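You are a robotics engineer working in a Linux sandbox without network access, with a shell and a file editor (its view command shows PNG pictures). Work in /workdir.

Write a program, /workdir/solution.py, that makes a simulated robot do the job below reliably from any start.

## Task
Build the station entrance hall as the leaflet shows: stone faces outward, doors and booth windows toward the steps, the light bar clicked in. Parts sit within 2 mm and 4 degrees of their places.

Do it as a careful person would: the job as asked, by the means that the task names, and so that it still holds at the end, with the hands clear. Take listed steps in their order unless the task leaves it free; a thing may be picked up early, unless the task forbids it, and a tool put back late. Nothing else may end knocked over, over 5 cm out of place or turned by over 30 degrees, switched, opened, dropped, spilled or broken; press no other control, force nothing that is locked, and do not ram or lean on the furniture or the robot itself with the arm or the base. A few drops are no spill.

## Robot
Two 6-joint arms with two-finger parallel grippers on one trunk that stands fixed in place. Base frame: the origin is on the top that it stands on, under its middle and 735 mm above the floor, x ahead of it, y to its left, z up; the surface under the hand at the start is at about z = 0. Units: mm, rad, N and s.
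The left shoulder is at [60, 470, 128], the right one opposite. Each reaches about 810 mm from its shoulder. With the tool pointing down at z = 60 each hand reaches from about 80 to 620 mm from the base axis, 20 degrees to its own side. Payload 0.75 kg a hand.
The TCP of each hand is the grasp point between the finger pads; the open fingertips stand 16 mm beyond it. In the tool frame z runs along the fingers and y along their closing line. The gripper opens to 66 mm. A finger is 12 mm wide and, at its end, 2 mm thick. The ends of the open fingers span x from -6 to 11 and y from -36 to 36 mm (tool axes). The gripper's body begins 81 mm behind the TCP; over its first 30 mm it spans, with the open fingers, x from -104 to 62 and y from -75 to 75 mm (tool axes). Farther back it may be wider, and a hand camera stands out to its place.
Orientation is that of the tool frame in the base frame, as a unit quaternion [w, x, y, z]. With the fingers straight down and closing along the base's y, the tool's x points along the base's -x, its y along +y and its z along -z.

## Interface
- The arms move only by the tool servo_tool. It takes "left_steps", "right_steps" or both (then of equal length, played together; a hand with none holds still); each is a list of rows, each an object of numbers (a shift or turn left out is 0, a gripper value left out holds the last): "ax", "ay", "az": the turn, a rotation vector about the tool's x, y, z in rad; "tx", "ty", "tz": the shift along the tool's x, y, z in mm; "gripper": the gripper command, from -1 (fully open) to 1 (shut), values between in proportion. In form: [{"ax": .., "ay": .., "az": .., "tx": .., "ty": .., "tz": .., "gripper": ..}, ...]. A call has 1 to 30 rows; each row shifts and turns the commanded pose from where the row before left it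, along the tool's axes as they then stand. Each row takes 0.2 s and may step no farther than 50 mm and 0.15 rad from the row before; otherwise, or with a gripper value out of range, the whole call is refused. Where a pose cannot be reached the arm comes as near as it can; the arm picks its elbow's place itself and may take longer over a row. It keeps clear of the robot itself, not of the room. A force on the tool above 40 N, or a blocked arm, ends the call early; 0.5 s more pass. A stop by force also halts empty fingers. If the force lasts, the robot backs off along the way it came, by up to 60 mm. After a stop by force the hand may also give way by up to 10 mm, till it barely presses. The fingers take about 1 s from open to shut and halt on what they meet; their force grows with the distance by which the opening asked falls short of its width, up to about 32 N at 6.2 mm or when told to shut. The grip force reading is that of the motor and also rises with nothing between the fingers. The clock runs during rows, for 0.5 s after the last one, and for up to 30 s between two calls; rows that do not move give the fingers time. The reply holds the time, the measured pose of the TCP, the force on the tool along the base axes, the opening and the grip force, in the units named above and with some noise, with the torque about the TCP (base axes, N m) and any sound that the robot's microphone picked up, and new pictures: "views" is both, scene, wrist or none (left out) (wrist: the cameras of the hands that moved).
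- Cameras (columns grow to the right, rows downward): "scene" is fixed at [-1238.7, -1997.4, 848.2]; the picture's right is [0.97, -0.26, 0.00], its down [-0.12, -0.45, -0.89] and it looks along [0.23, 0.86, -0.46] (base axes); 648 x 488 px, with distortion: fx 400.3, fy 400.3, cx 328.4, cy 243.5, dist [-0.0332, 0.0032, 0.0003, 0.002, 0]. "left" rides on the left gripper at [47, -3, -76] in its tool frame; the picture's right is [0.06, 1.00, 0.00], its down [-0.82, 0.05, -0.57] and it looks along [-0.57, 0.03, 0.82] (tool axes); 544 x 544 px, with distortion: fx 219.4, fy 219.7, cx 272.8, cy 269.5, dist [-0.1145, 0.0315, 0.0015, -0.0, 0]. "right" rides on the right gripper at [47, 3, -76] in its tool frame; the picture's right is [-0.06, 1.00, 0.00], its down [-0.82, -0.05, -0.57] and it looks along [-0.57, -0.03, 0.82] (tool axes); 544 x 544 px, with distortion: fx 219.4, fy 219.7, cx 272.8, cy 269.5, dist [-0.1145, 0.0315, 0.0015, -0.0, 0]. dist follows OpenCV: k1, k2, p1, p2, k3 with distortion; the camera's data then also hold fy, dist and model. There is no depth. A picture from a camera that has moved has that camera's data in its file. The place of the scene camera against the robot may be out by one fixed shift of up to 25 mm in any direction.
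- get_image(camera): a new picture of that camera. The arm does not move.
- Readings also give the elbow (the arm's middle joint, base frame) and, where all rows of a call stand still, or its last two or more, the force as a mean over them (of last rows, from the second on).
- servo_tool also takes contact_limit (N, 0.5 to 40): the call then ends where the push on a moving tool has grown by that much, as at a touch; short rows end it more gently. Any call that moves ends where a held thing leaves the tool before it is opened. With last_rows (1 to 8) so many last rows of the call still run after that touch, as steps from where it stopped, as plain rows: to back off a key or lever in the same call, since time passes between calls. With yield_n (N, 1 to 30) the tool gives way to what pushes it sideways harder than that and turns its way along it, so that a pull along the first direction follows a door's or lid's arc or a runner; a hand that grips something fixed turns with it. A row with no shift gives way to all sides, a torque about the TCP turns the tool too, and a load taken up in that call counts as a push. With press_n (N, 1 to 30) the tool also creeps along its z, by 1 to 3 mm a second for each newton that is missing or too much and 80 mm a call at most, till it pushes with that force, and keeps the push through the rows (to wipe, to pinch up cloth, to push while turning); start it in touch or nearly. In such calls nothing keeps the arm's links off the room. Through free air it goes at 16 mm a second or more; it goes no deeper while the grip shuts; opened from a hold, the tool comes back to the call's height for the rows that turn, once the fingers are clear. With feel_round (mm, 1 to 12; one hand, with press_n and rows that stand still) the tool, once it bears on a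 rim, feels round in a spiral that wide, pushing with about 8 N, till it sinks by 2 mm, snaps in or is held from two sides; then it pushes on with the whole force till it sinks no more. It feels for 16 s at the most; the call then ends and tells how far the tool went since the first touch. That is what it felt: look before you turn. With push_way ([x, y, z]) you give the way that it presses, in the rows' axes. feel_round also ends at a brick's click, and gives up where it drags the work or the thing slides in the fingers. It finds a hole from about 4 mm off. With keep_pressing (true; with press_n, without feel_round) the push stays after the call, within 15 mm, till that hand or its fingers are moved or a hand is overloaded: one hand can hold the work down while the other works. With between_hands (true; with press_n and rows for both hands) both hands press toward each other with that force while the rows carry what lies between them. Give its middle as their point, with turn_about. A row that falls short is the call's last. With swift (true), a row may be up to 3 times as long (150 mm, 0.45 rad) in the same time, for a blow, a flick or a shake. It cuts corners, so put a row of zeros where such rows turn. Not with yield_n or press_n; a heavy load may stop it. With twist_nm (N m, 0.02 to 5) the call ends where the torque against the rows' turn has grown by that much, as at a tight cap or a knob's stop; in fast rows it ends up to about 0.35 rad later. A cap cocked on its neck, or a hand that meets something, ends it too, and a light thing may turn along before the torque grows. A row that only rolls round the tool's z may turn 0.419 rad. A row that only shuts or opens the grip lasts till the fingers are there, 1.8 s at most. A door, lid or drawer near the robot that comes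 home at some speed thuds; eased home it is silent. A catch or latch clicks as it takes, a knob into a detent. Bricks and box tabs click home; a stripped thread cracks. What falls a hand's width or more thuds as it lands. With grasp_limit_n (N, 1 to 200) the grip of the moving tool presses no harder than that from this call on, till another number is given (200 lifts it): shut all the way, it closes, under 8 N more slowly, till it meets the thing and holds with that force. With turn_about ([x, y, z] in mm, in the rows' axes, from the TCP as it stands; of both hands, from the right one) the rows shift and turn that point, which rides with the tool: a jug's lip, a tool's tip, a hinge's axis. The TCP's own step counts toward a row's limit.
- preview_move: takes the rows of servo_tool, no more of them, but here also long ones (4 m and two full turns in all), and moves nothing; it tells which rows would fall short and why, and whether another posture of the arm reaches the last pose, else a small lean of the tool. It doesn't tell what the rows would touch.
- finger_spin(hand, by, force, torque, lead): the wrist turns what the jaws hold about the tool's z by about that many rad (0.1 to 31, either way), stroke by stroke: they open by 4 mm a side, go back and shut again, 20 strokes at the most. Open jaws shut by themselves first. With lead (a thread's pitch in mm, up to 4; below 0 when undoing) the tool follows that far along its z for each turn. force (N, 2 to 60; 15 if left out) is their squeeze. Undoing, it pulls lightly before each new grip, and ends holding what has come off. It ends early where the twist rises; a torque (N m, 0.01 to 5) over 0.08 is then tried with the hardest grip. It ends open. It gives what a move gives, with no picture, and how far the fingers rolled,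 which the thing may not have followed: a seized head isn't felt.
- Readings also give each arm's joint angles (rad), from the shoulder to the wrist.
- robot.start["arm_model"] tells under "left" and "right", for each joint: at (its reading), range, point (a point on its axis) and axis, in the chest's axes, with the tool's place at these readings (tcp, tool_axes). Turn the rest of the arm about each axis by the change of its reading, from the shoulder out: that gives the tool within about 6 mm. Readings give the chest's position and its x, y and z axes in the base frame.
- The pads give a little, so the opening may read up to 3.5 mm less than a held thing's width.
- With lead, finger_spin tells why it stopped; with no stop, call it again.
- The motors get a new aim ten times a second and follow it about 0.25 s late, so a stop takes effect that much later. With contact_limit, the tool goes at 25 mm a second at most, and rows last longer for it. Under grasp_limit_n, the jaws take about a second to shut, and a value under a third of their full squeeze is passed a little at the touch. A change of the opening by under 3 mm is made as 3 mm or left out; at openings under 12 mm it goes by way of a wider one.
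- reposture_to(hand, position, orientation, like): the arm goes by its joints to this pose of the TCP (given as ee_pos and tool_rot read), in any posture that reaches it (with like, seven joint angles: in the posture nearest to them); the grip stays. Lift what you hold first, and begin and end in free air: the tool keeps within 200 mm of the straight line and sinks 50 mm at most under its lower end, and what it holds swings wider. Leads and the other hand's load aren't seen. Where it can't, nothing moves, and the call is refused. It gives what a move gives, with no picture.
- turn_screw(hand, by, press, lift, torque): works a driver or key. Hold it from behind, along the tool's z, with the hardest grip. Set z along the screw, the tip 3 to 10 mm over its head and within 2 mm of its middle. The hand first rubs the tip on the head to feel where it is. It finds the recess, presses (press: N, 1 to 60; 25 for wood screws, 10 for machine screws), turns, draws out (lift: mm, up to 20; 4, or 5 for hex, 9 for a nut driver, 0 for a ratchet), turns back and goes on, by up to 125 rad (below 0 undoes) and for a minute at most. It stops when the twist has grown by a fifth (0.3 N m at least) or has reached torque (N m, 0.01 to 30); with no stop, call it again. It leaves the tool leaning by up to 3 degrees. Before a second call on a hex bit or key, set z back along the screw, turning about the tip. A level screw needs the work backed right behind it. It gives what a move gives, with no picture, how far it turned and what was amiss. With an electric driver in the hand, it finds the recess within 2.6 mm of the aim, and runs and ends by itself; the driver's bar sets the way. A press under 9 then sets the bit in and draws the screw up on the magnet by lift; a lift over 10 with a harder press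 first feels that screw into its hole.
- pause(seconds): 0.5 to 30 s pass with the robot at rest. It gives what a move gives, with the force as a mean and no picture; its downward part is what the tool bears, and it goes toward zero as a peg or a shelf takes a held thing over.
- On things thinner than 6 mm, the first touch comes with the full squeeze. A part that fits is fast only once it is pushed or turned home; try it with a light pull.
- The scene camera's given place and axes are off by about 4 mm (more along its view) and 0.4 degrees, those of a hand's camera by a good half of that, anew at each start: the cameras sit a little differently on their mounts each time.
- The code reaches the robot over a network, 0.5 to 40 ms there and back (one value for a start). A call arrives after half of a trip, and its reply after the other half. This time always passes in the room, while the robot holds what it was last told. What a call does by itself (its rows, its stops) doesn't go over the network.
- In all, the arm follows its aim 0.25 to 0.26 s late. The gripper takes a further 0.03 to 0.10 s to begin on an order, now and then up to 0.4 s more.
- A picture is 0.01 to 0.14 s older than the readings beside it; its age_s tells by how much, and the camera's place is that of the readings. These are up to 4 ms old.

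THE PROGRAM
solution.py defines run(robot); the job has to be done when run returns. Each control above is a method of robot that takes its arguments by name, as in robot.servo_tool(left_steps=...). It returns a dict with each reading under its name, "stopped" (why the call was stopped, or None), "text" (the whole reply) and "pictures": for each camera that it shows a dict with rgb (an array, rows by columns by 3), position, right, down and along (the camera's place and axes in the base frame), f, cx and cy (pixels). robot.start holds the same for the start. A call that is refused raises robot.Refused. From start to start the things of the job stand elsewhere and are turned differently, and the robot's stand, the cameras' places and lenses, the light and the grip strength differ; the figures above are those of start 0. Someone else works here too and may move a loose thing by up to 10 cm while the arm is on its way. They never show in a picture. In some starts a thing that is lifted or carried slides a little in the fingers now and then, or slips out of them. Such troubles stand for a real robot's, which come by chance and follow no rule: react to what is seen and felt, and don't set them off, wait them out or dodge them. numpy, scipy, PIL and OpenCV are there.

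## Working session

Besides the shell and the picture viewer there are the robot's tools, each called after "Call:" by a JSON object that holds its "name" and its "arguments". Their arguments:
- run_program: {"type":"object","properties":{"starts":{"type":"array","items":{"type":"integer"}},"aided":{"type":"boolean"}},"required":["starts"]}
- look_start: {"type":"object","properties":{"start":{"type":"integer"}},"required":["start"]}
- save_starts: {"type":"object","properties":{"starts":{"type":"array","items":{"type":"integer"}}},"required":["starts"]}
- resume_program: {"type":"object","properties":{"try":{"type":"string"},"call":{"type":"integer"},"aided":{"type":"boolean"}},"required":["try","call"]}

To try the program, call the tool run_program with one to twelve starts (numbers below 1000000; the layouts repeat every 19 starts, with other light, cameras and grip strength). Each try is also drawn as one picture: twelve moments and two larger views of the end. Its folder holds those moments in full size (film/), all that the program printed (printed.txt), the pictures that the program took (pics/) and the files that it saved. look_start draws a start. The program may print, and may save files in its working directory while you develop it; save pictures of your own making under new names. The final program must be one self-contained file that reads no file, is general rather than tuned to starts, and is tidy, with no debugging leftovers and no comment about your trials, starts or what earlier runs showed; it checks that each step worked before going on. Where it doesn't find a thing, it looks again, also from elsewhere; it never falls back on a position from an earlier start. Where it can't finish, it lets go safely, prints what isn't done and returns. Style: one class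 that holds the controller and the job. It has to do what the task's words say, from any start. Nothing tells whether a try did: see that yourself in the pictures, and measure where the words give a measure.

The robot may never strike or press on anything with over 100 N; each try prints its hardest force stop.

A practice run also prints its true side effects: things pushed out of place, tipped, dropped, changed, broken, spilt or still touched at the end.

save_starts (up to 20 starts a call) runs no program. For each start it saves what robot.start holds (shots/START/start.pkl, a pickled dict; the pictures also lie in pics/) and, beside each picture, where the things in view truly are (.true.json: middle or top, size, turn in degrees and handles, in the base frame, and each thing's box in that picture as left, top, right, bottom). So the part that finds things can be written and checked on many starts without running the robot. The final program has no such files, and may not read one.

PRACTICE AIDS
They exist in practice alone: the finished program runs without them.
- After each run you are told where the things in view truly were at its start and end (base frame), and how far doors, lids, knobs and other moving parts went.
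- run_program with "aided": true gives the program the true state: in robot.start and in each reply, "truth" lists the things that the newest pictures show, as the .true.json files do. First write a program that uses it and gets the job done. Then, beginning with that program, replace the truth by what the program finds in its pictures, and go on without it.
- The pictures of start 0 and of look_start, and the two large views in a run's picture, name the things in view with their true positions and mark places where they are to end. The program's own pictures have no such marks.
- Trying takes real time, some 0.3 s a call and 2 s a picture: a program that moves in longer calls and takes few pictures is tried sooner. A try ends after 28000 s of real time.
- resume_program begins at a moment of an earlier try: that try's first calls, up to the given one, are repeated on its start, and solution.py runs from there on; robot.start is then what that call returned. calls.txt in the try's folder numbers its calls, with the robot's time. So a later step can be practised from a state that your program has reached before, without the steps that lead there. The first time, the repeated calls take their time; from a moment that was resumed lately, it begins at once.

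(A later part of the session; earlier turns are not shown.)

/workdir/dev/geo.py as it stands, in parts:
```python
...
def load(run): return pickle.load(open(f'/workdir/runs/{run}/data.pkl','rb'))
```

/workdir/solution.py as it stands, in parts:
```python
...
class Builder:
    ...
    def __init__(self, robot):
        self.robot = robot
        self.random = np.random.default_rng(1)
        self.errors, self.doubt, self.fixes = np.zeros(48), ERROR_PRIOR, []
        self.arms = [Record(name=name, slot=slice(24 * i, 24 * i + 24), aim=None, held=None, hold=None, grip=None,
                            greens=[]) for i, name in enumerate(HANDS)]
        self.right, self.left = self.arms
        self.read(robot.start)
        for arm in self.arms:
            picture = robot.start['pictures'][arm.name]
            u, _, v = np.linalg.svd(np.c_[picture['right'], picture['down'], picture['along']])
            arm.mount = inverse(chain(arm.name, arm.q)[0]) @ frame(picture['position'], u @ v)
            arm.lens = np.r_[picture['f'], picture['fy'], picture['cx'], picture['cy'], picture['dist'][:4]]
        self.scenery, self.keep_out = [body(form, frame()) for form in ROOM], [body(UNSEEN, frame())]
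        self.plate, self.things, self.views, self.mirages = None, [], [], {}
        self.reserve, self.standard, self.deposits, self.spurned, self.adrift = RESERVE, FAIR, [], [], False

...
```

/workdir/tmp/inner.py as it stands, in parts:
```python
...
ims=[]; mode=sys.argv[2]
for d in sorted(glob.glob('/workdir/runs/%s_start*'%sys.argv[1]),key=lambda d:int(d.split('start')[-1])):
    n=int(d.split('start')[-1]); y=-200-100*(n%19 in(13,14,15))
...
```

View /workdir/runs/063_start202/film.png

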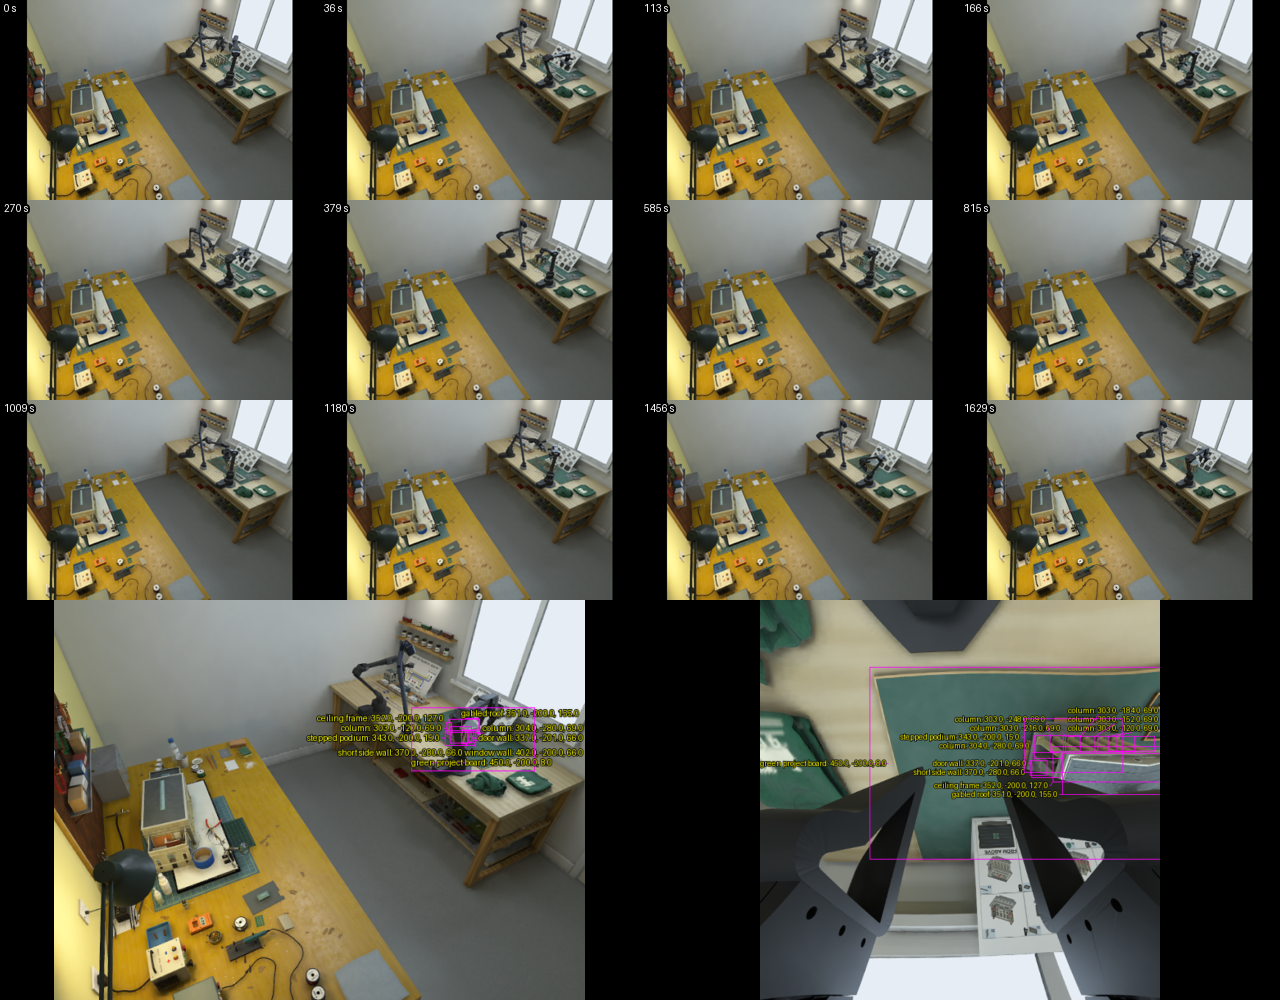

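View /workdir/runs/063_start208/film.png

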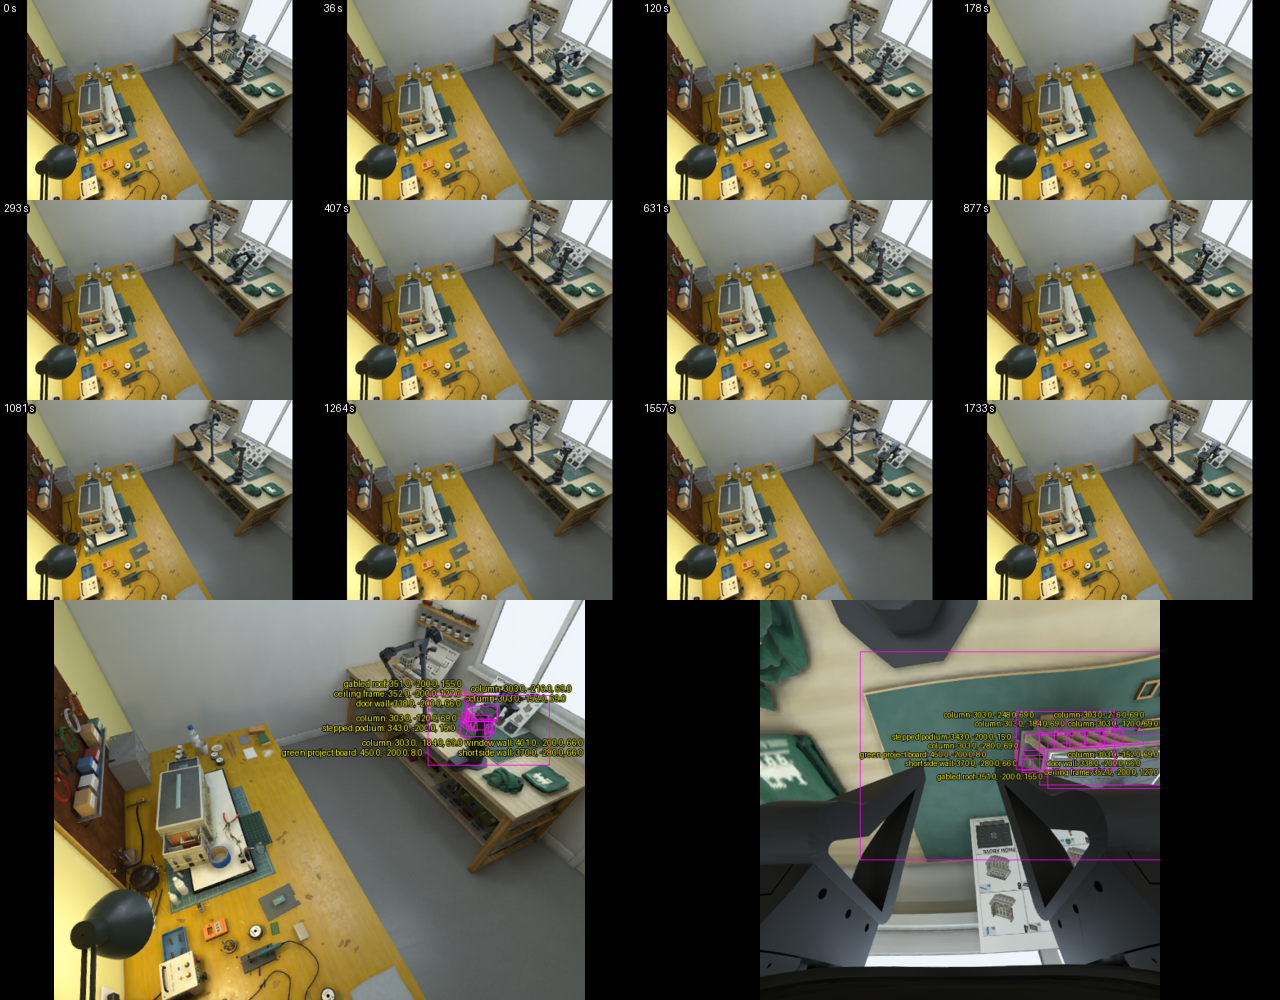

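```bash
cd /workdir && cat > tmp/flip.py <<'E'
import sys,glob,os,cv2,numpy as np
run,a,z,n,out=sys.argv[1],*map(int,sys.argv[2:5]),sys.argv[5]
F=sorted(glob.glob(f'/workdir/runs/{run}/pics/*right*.png'),key=lambda f:int(os.path.basename(f).split('_')[0]))
F=[f for f in F if a<=int(os.path.basename(f).split('_')[0])<=z]
if len(F)>n: F=[F[int(i)] for i in np.linspace(0,len(F)-1,n)]
cols=10 if n>40 else 6; S=1400//cols; ims=[]
for f in F:
    im=cv2.resize(cv2.imread(f)[70:470,72:472][::-1,::-1],(S,S),interpolation=cv2.INTER_AREA)
    cv2.putText(im,os.path.basename(f).split('_')[0],(2,12),0,.45,(0,255,255),1); ims.append(im)
ims+=[ims[0]*0]*(-len(ims)%cols)
cv2.imwrite(out,np.vstack([np.hstack(ims[k:k+cols]) for k in range(0,len(ims),cols)]))
E
python tmp/flip.py 063_start202 100 400 90 tmp/m1.png; python tmp/flip.py 063_start208 100 420 90 tmp/m2.png
```

```text
(no output)
```

View /workdir/tmp/m1.png

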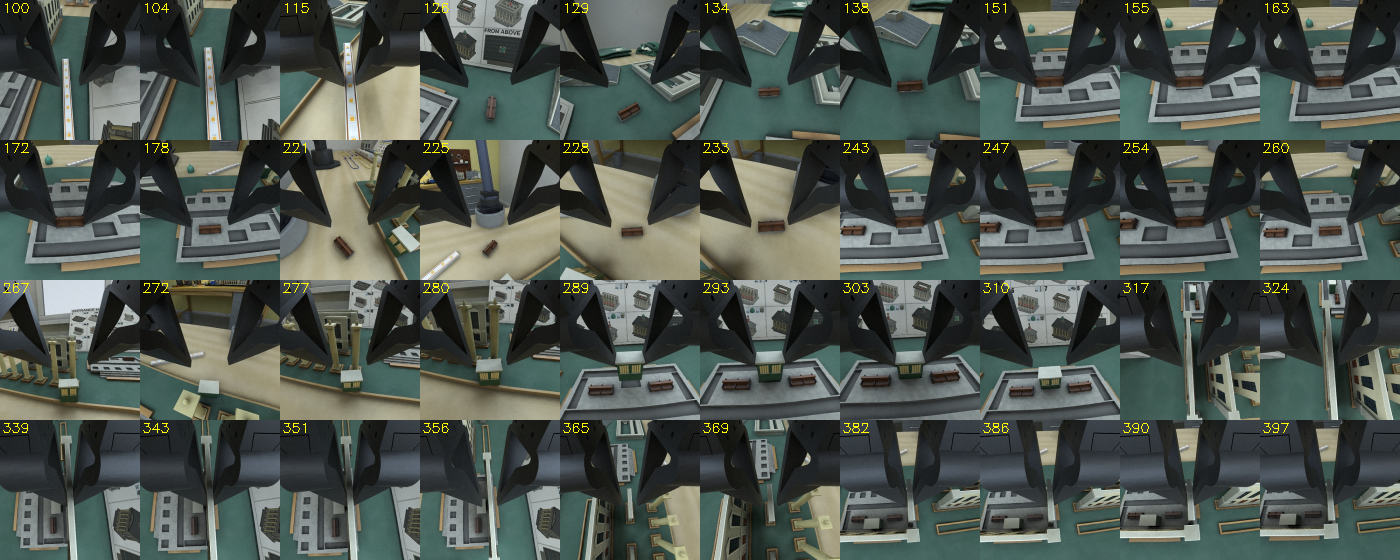

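View /workdir/tmp/m2.png

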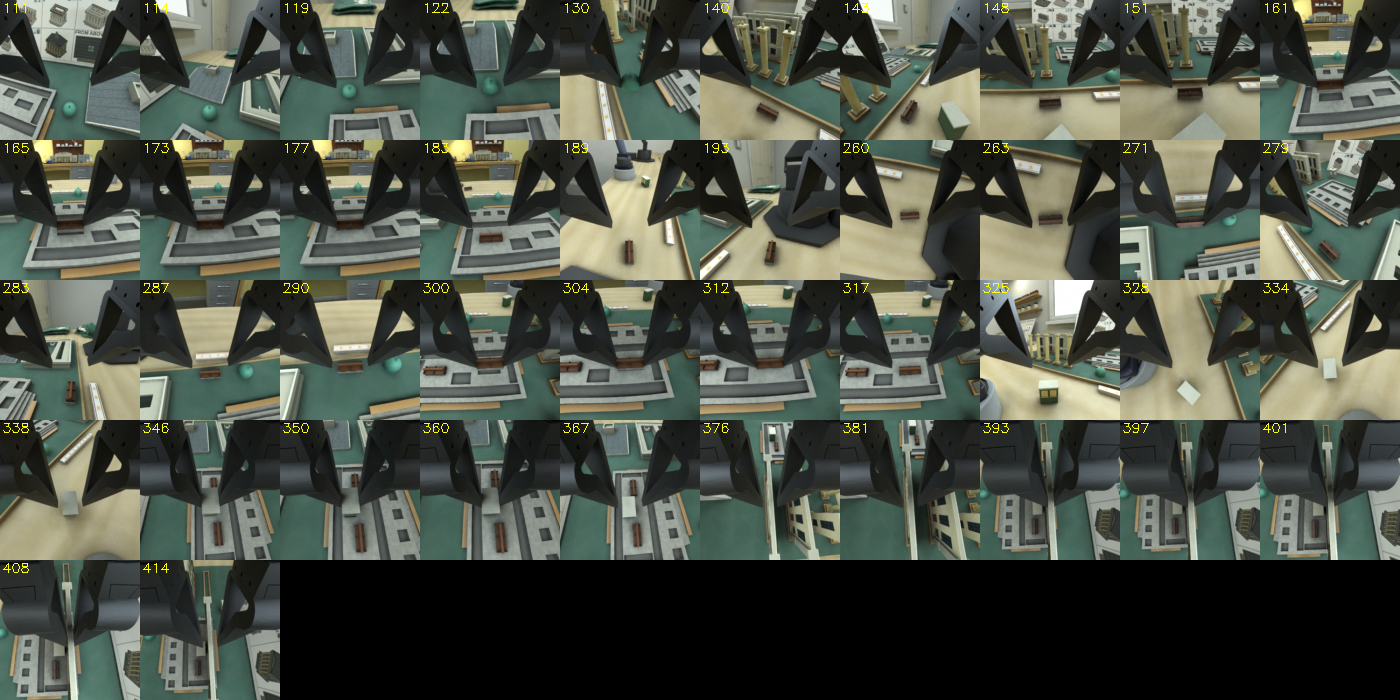

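```bash
cd /workdir && python tmp/flip.py 063_start202 400 1400 100 tmp/m1.png; python tmp/flip.py 063_start208 420 1400 100 tmp/m2.png; python tmp/flip.py 063_start202 0 100 42 tmp/m3.png; python tmp/flip.py 063_start208 0 110 42 tmp/m4.png; python -c "
import cv2,numpy as np
cv2.imwrite('tmp/m.png',np.vstack([cv2.imread('tmp/m3.png'),cv2.imread('tmp/m4.png')]))"
```

```text
(no output)
```

View /workdir/tmp/m1.png

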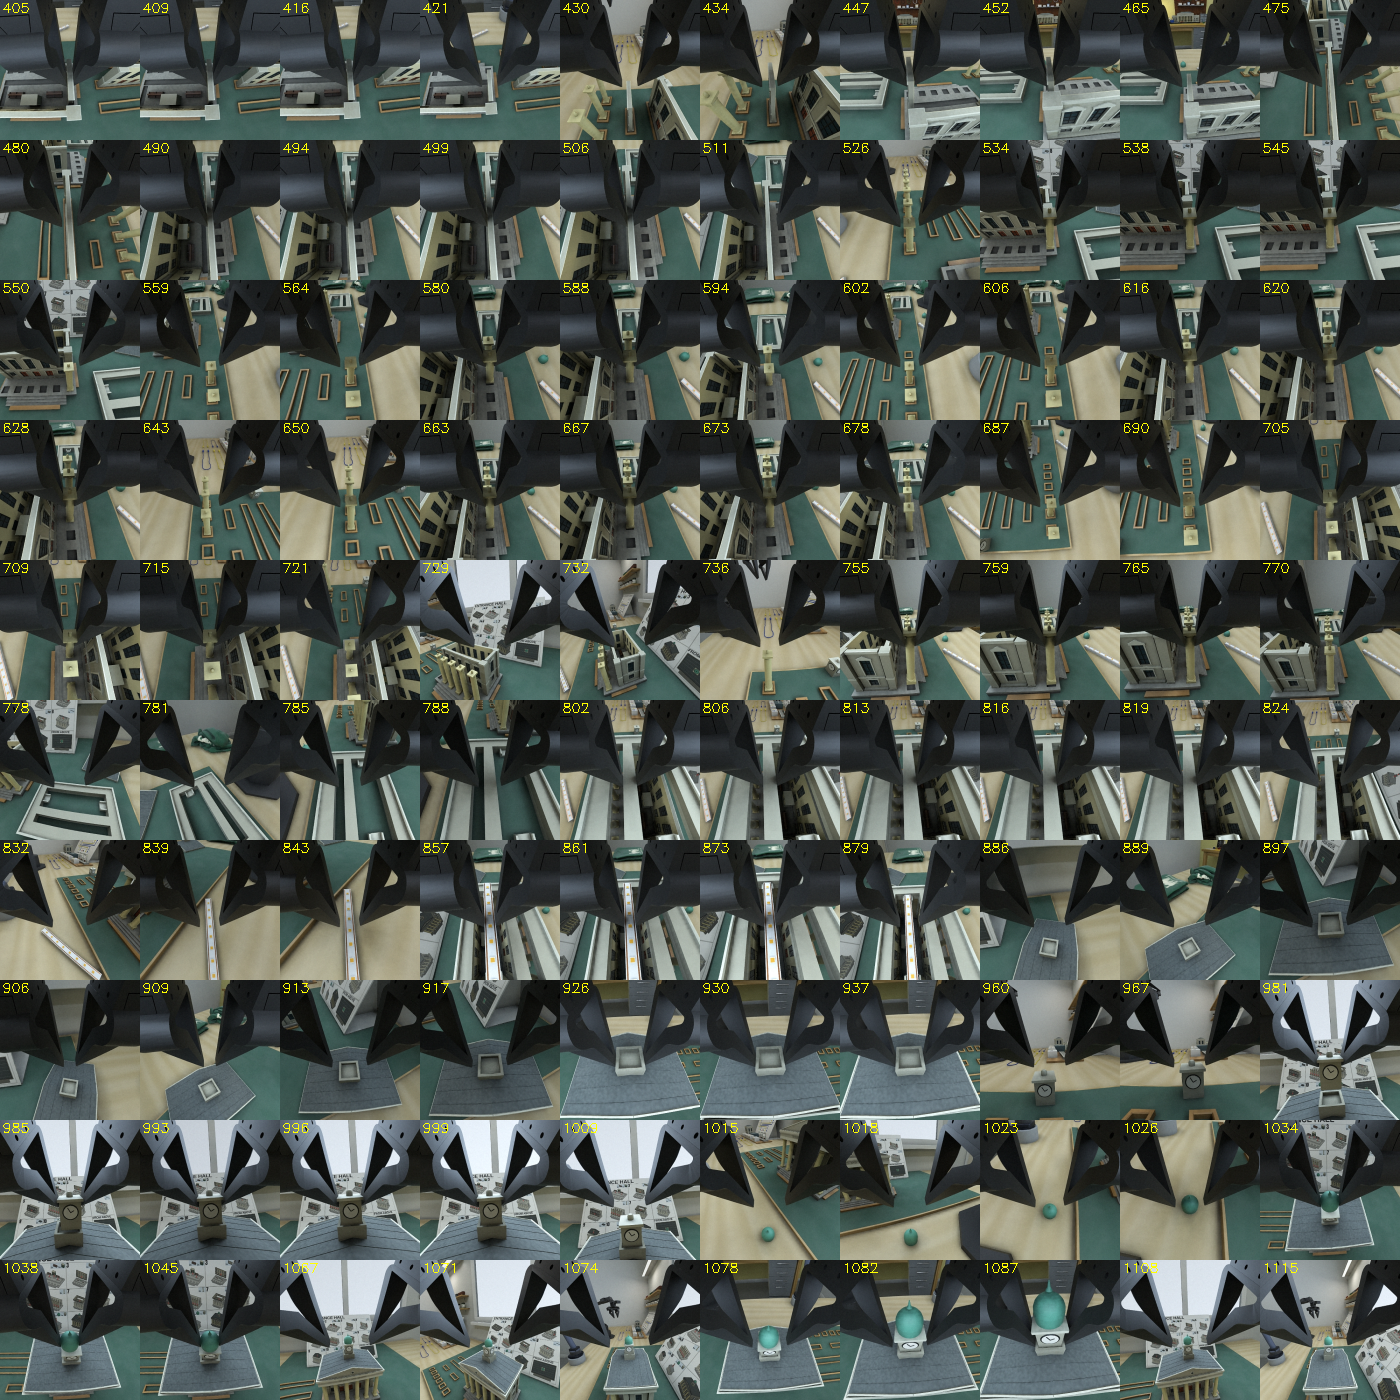

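View /workdir/tmp/m2.png

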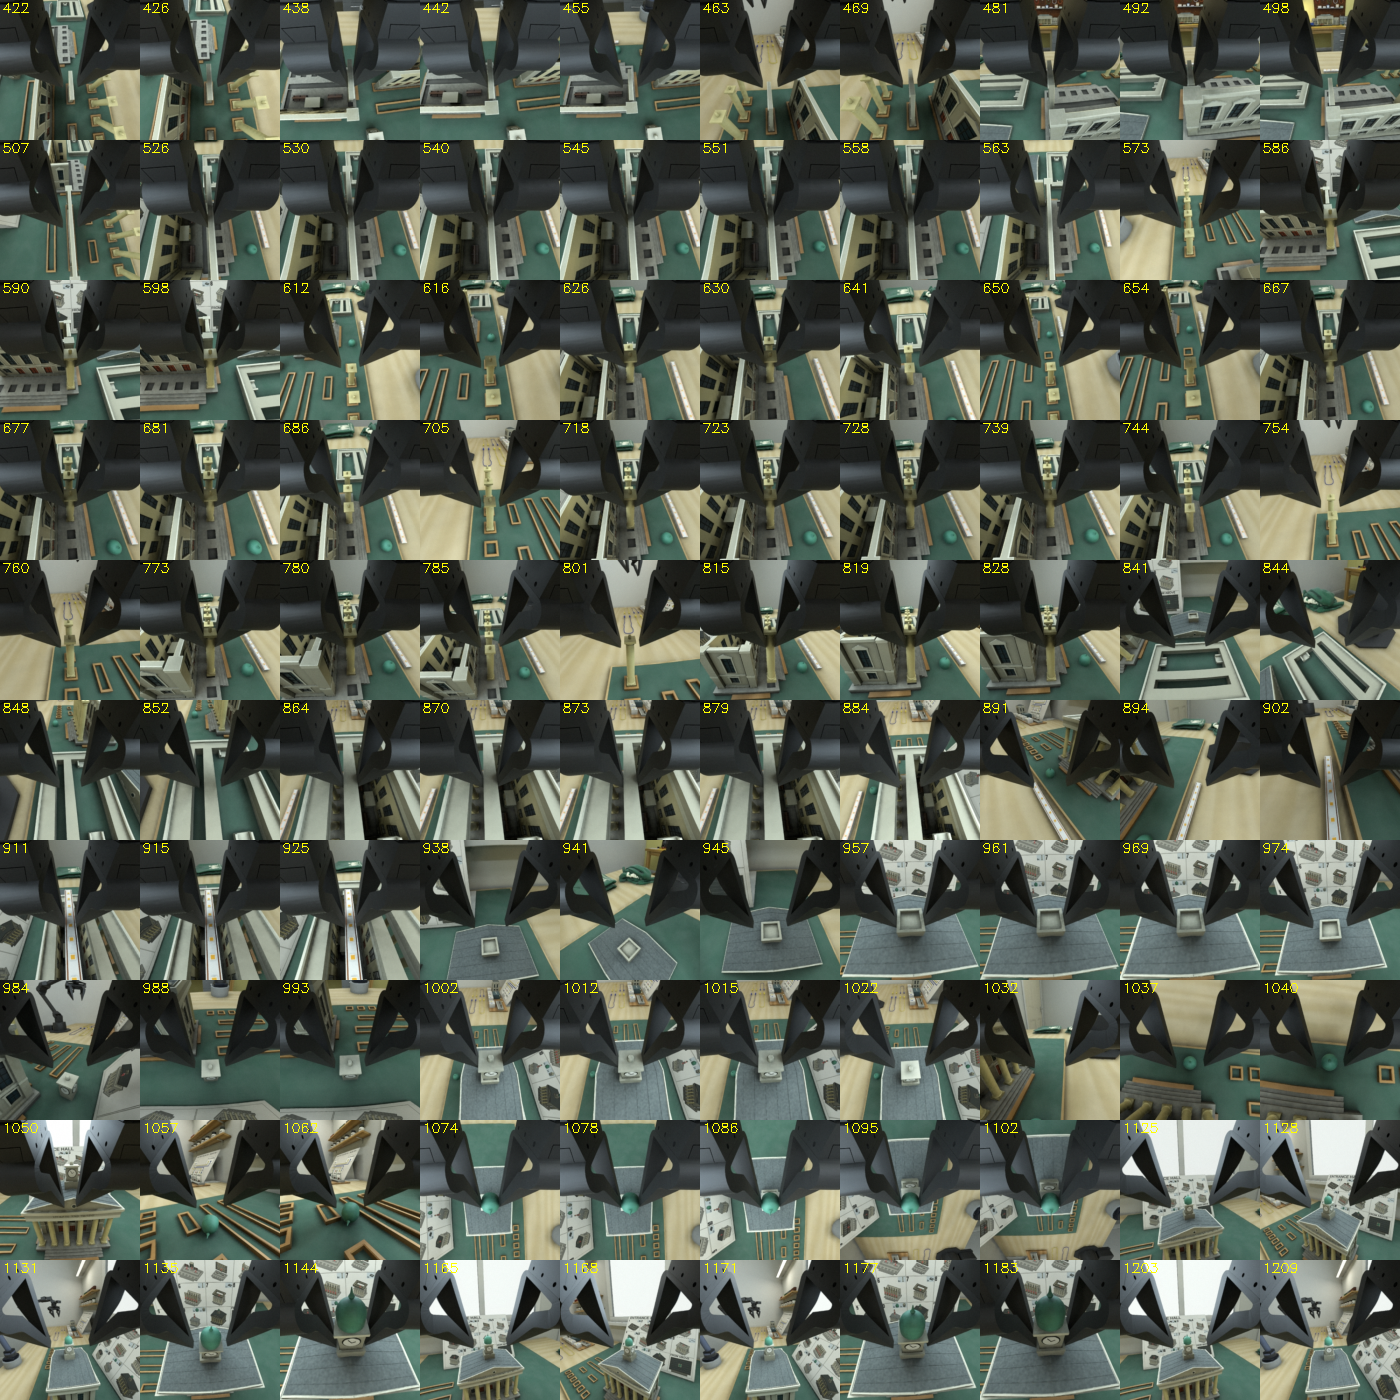

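View /workdir/tmp/m.png

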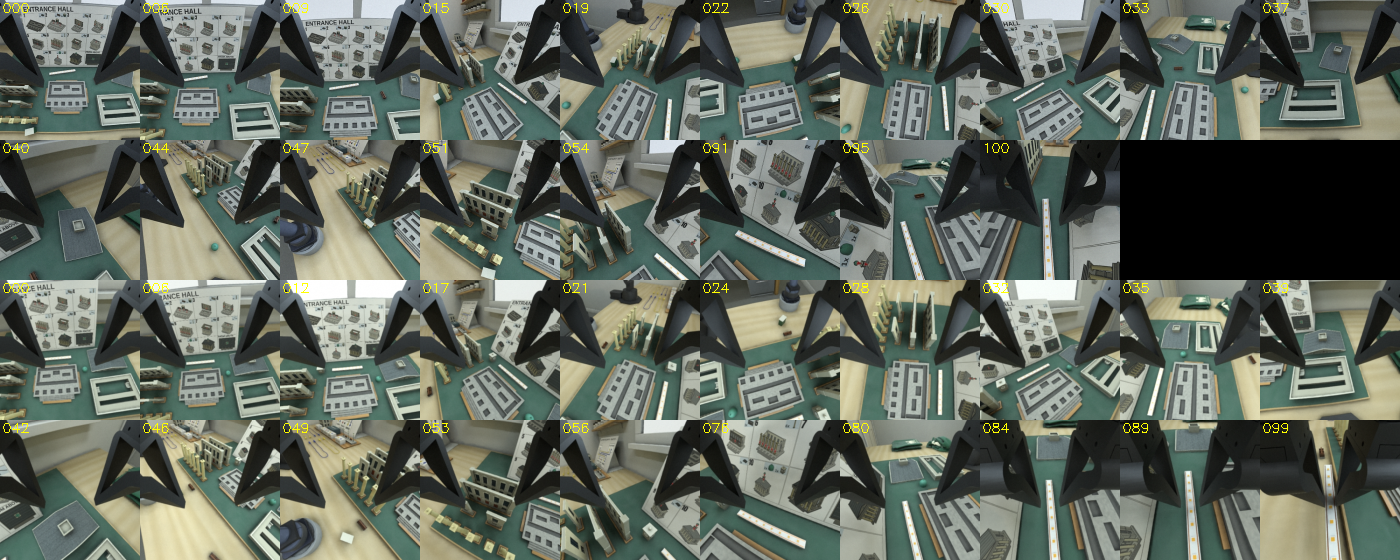

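```bash
cd /workdir && cat > tmp/top.py <<'E'
"""top.py RUN: last views of turret and dome, re-projected upright"""
import sys,glob,os,json,cv2,numpy as np
rows=[]
for d in sorted(glob.glob('/workdir/runs/%s_start*'%sys.argv[1]),key=lambda d:int(d.split('start')[-1])):
    n=int(d.split('start')[-1]); y=-200-100*(n%19 in(13,14,15))
    F=sorted(glob.glob(d+'/pics/*right*.png'),key=lambda f:int(os.path.basename(f).split('_')[0]))
    p=np.array([351,y,200.]); ims=[]
    for f in F[::-1]:
        j=json.load(open(f[:-3]+'json')); R=np.c_[j['right'],j['down'],j['along']]; c=np.array(j['position']); P=(p-c)@R
        if P[2]<30 or np.abs(P[:2]/P[2]).max()>1: continue
        a=(p-c)/np.linalg.norm(p-c); r=np.cross(a,[0,0,1]); r/=np.linalg.norm(r); dn=np.cross(a,r)
        S=230; g=(np.arange(S)-S/2)/S*90; X=p+g[None,:,None]*r+g[:,None,None]*dn
        Q=(X-c)@R; x=Q[...,:2]/Q[...,2:]; r2=(x**2).sum(-1,keepdims=True); u=(219.4*x*(1-.1145*r2+.0315*r2*r2)+[272.8,269.5]).astype(np.float32)
        im=cv2.remap(cv2.imread(f),u[...,0],u[...,1],cv2.INTER_CUBIC)
        cv2.putText(im,'%d: %s'%(n,os.path.basename(f).split('_')[0]),(2,14),0,.5,(0,255,255),1); ims.append(im)
        if len(ims)==3: break
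    rows.append(np.hstack(ims[::-1]))
rows+=[rows[0]*0]*(len(rows)%2)
cv2.imwrite('/workdir/tmp/m.png',np.vstack([np.hstack(rows[k:k+2]) for k in range(0,len(rows),2)]))
E
python tmp/top.py 063; grep -n "def " solution.py | sed -n '/def seat/,$p'; sed -n '/def straighten/,/^    def [a-z_]*(self.*):$/p' solution.py | head -60
```

```text
1893:    def seat(self, step, base, place):
1898:        def goal(height=0):
1901:        def home(aside, above):
1905:        def check(twice=False):
1945:    def verify(self, thing):
1954:    def centre(self, arm, arms):
1965:    def pending(self):
1968:    def step_for(self, form):
1971:    def scene_at(self, form):
1977:    def back_off(self, arm):
1987:    def recover(self):
2007:    def fetch(self, thing, early=False):
2026:    def unblock(self, thing):
2040:    def make_way(self, form):
2046:    def install(self):
2061:    def straighten(self, bound):
2080:    def persist(self, tries, task, *args):
2091:    def build(self):
2106:def run(robot):
    def straighten(self, bound):
        """Checks that the upper storeys stand over the plate; if not, leads them back by the roof and returns False."""
        views = [self.look(arm, self.plate.T[:3, 3] + Z * 80, (300, 340, 390), bearing * DEG, (40, 55))
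                 for arm, bearings in ((self.left, (-90, -45)), (self.right, (-10, 40, 90))) for bearing in bearings]
        self.sights([view for view in views if view is not None], False)
        storeys = [next(thing for thing in self.things if thing.shape is form) for form in (FRAME, ROOF, TURRET, DOME)]
        if max(np.linalg.norm(offset(thing.T, thing.place)[:2]) for thing in storeys) < bound:
            return True
        arm, roof = self.right, storeys[1]
        grips = [(grip.cost + self.access(arm, roof, roof.T, grip), grip) for grip in grips_of(ROOF) if grip.cost < 1]
        for cost, grip in sorted(grips, key=lambda pair: pair[0]):
            if cost < np.inf and self.grasp(arm, roof, grip):
                arms = self.watch(roof.T)
                self.gauge_held(arm, arms, True)
                self.centre(arm, arms)
                self.release(arm)
                break
        return False

    def persist(self, tries, task, *args):
```

View /workdir/tmp/m.png

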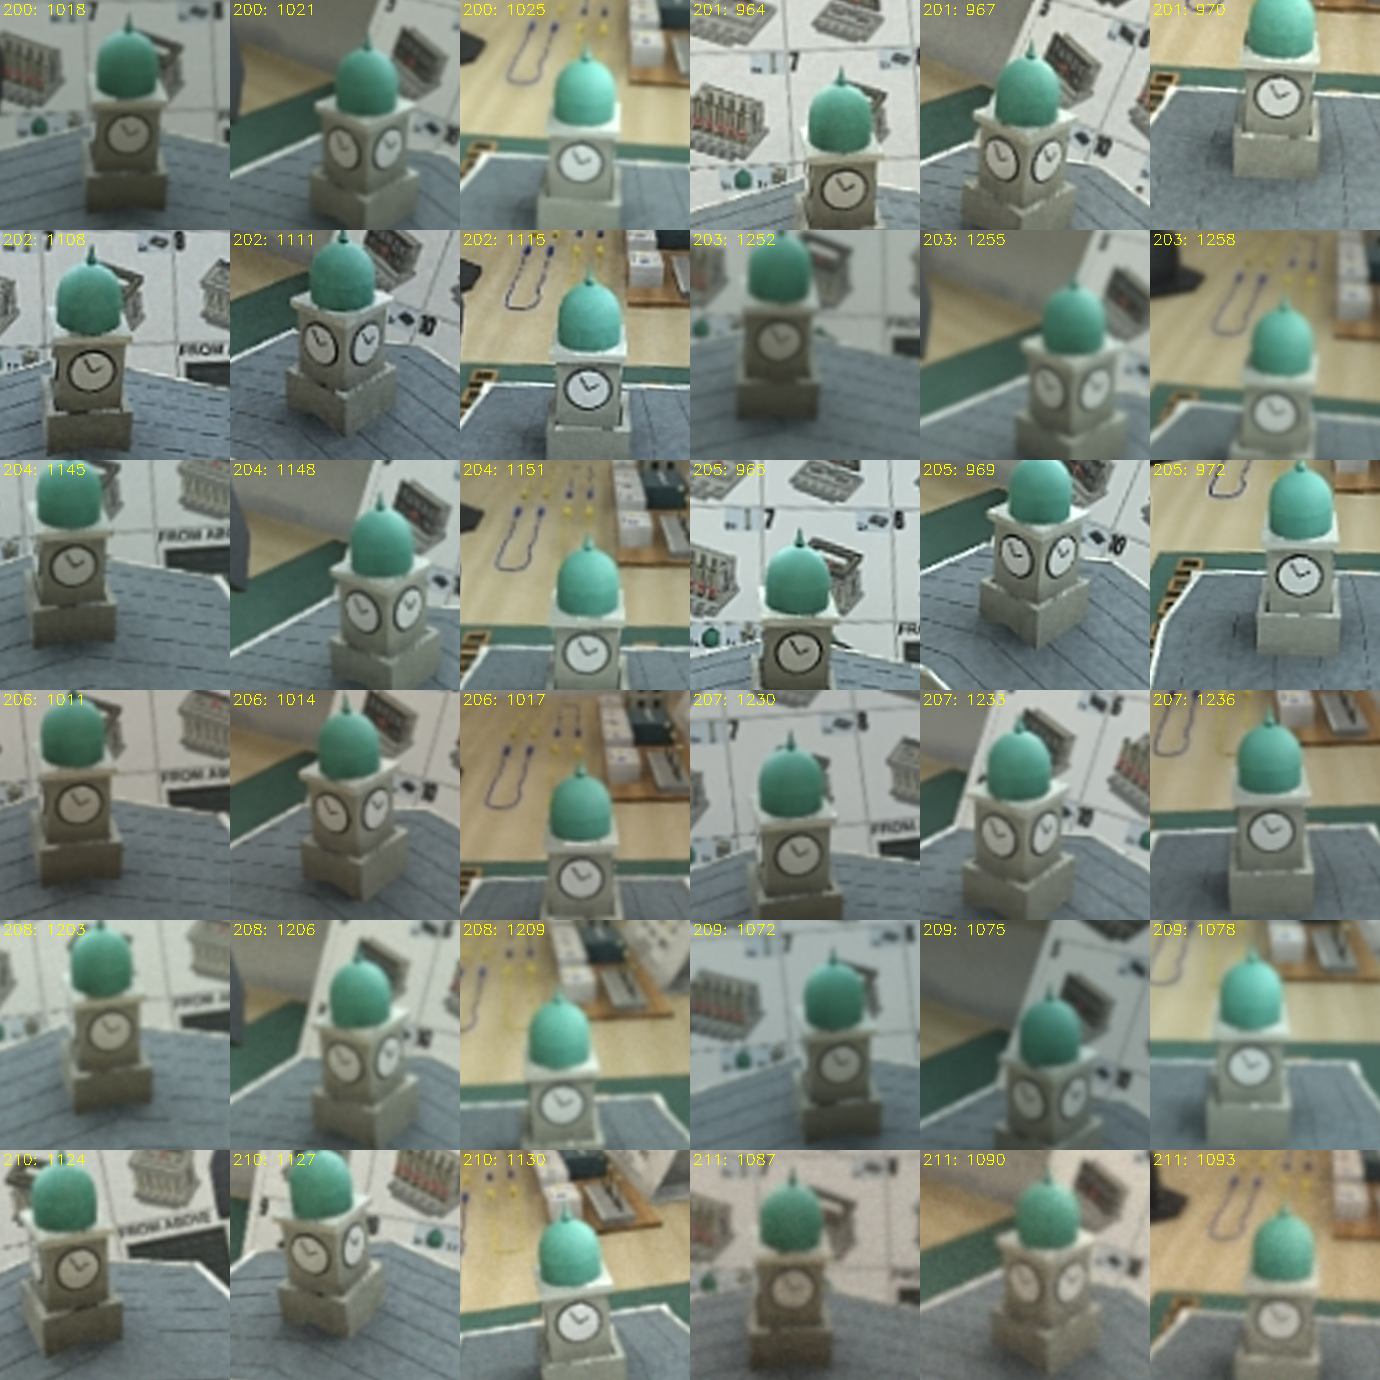

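```bash
cd /workdir && cmp solution.py runs/063_start211/solution.py && echo "identical to the file that ran" && python -m py_compile solution.py && wc -l solution.py && grep -n "^import\|^from\|^class \|print(" solution.py; grep -n -i -E "\bopen\(|imread|imwrite|pickle|np\.load|truth|debug|TODO" solution.py | head
```

```text
identical to the file that ran
2107 solution.py
6:from itertools import islice, product
7:from types import SimpleNamespace as Record
9:import cv2
10:import numpy as np
11:from scipy.spatial import ConvexHull
12:from scipy.spatial.transform import Rotation
913:class Builder:
2088:                print(f'Setback: {trouble}.')
2100:                print('Not done: the upper storeys stand off the middle of the plate.')
2103:            print(f'Not done: the {step.form.name} is not in its place.')
```

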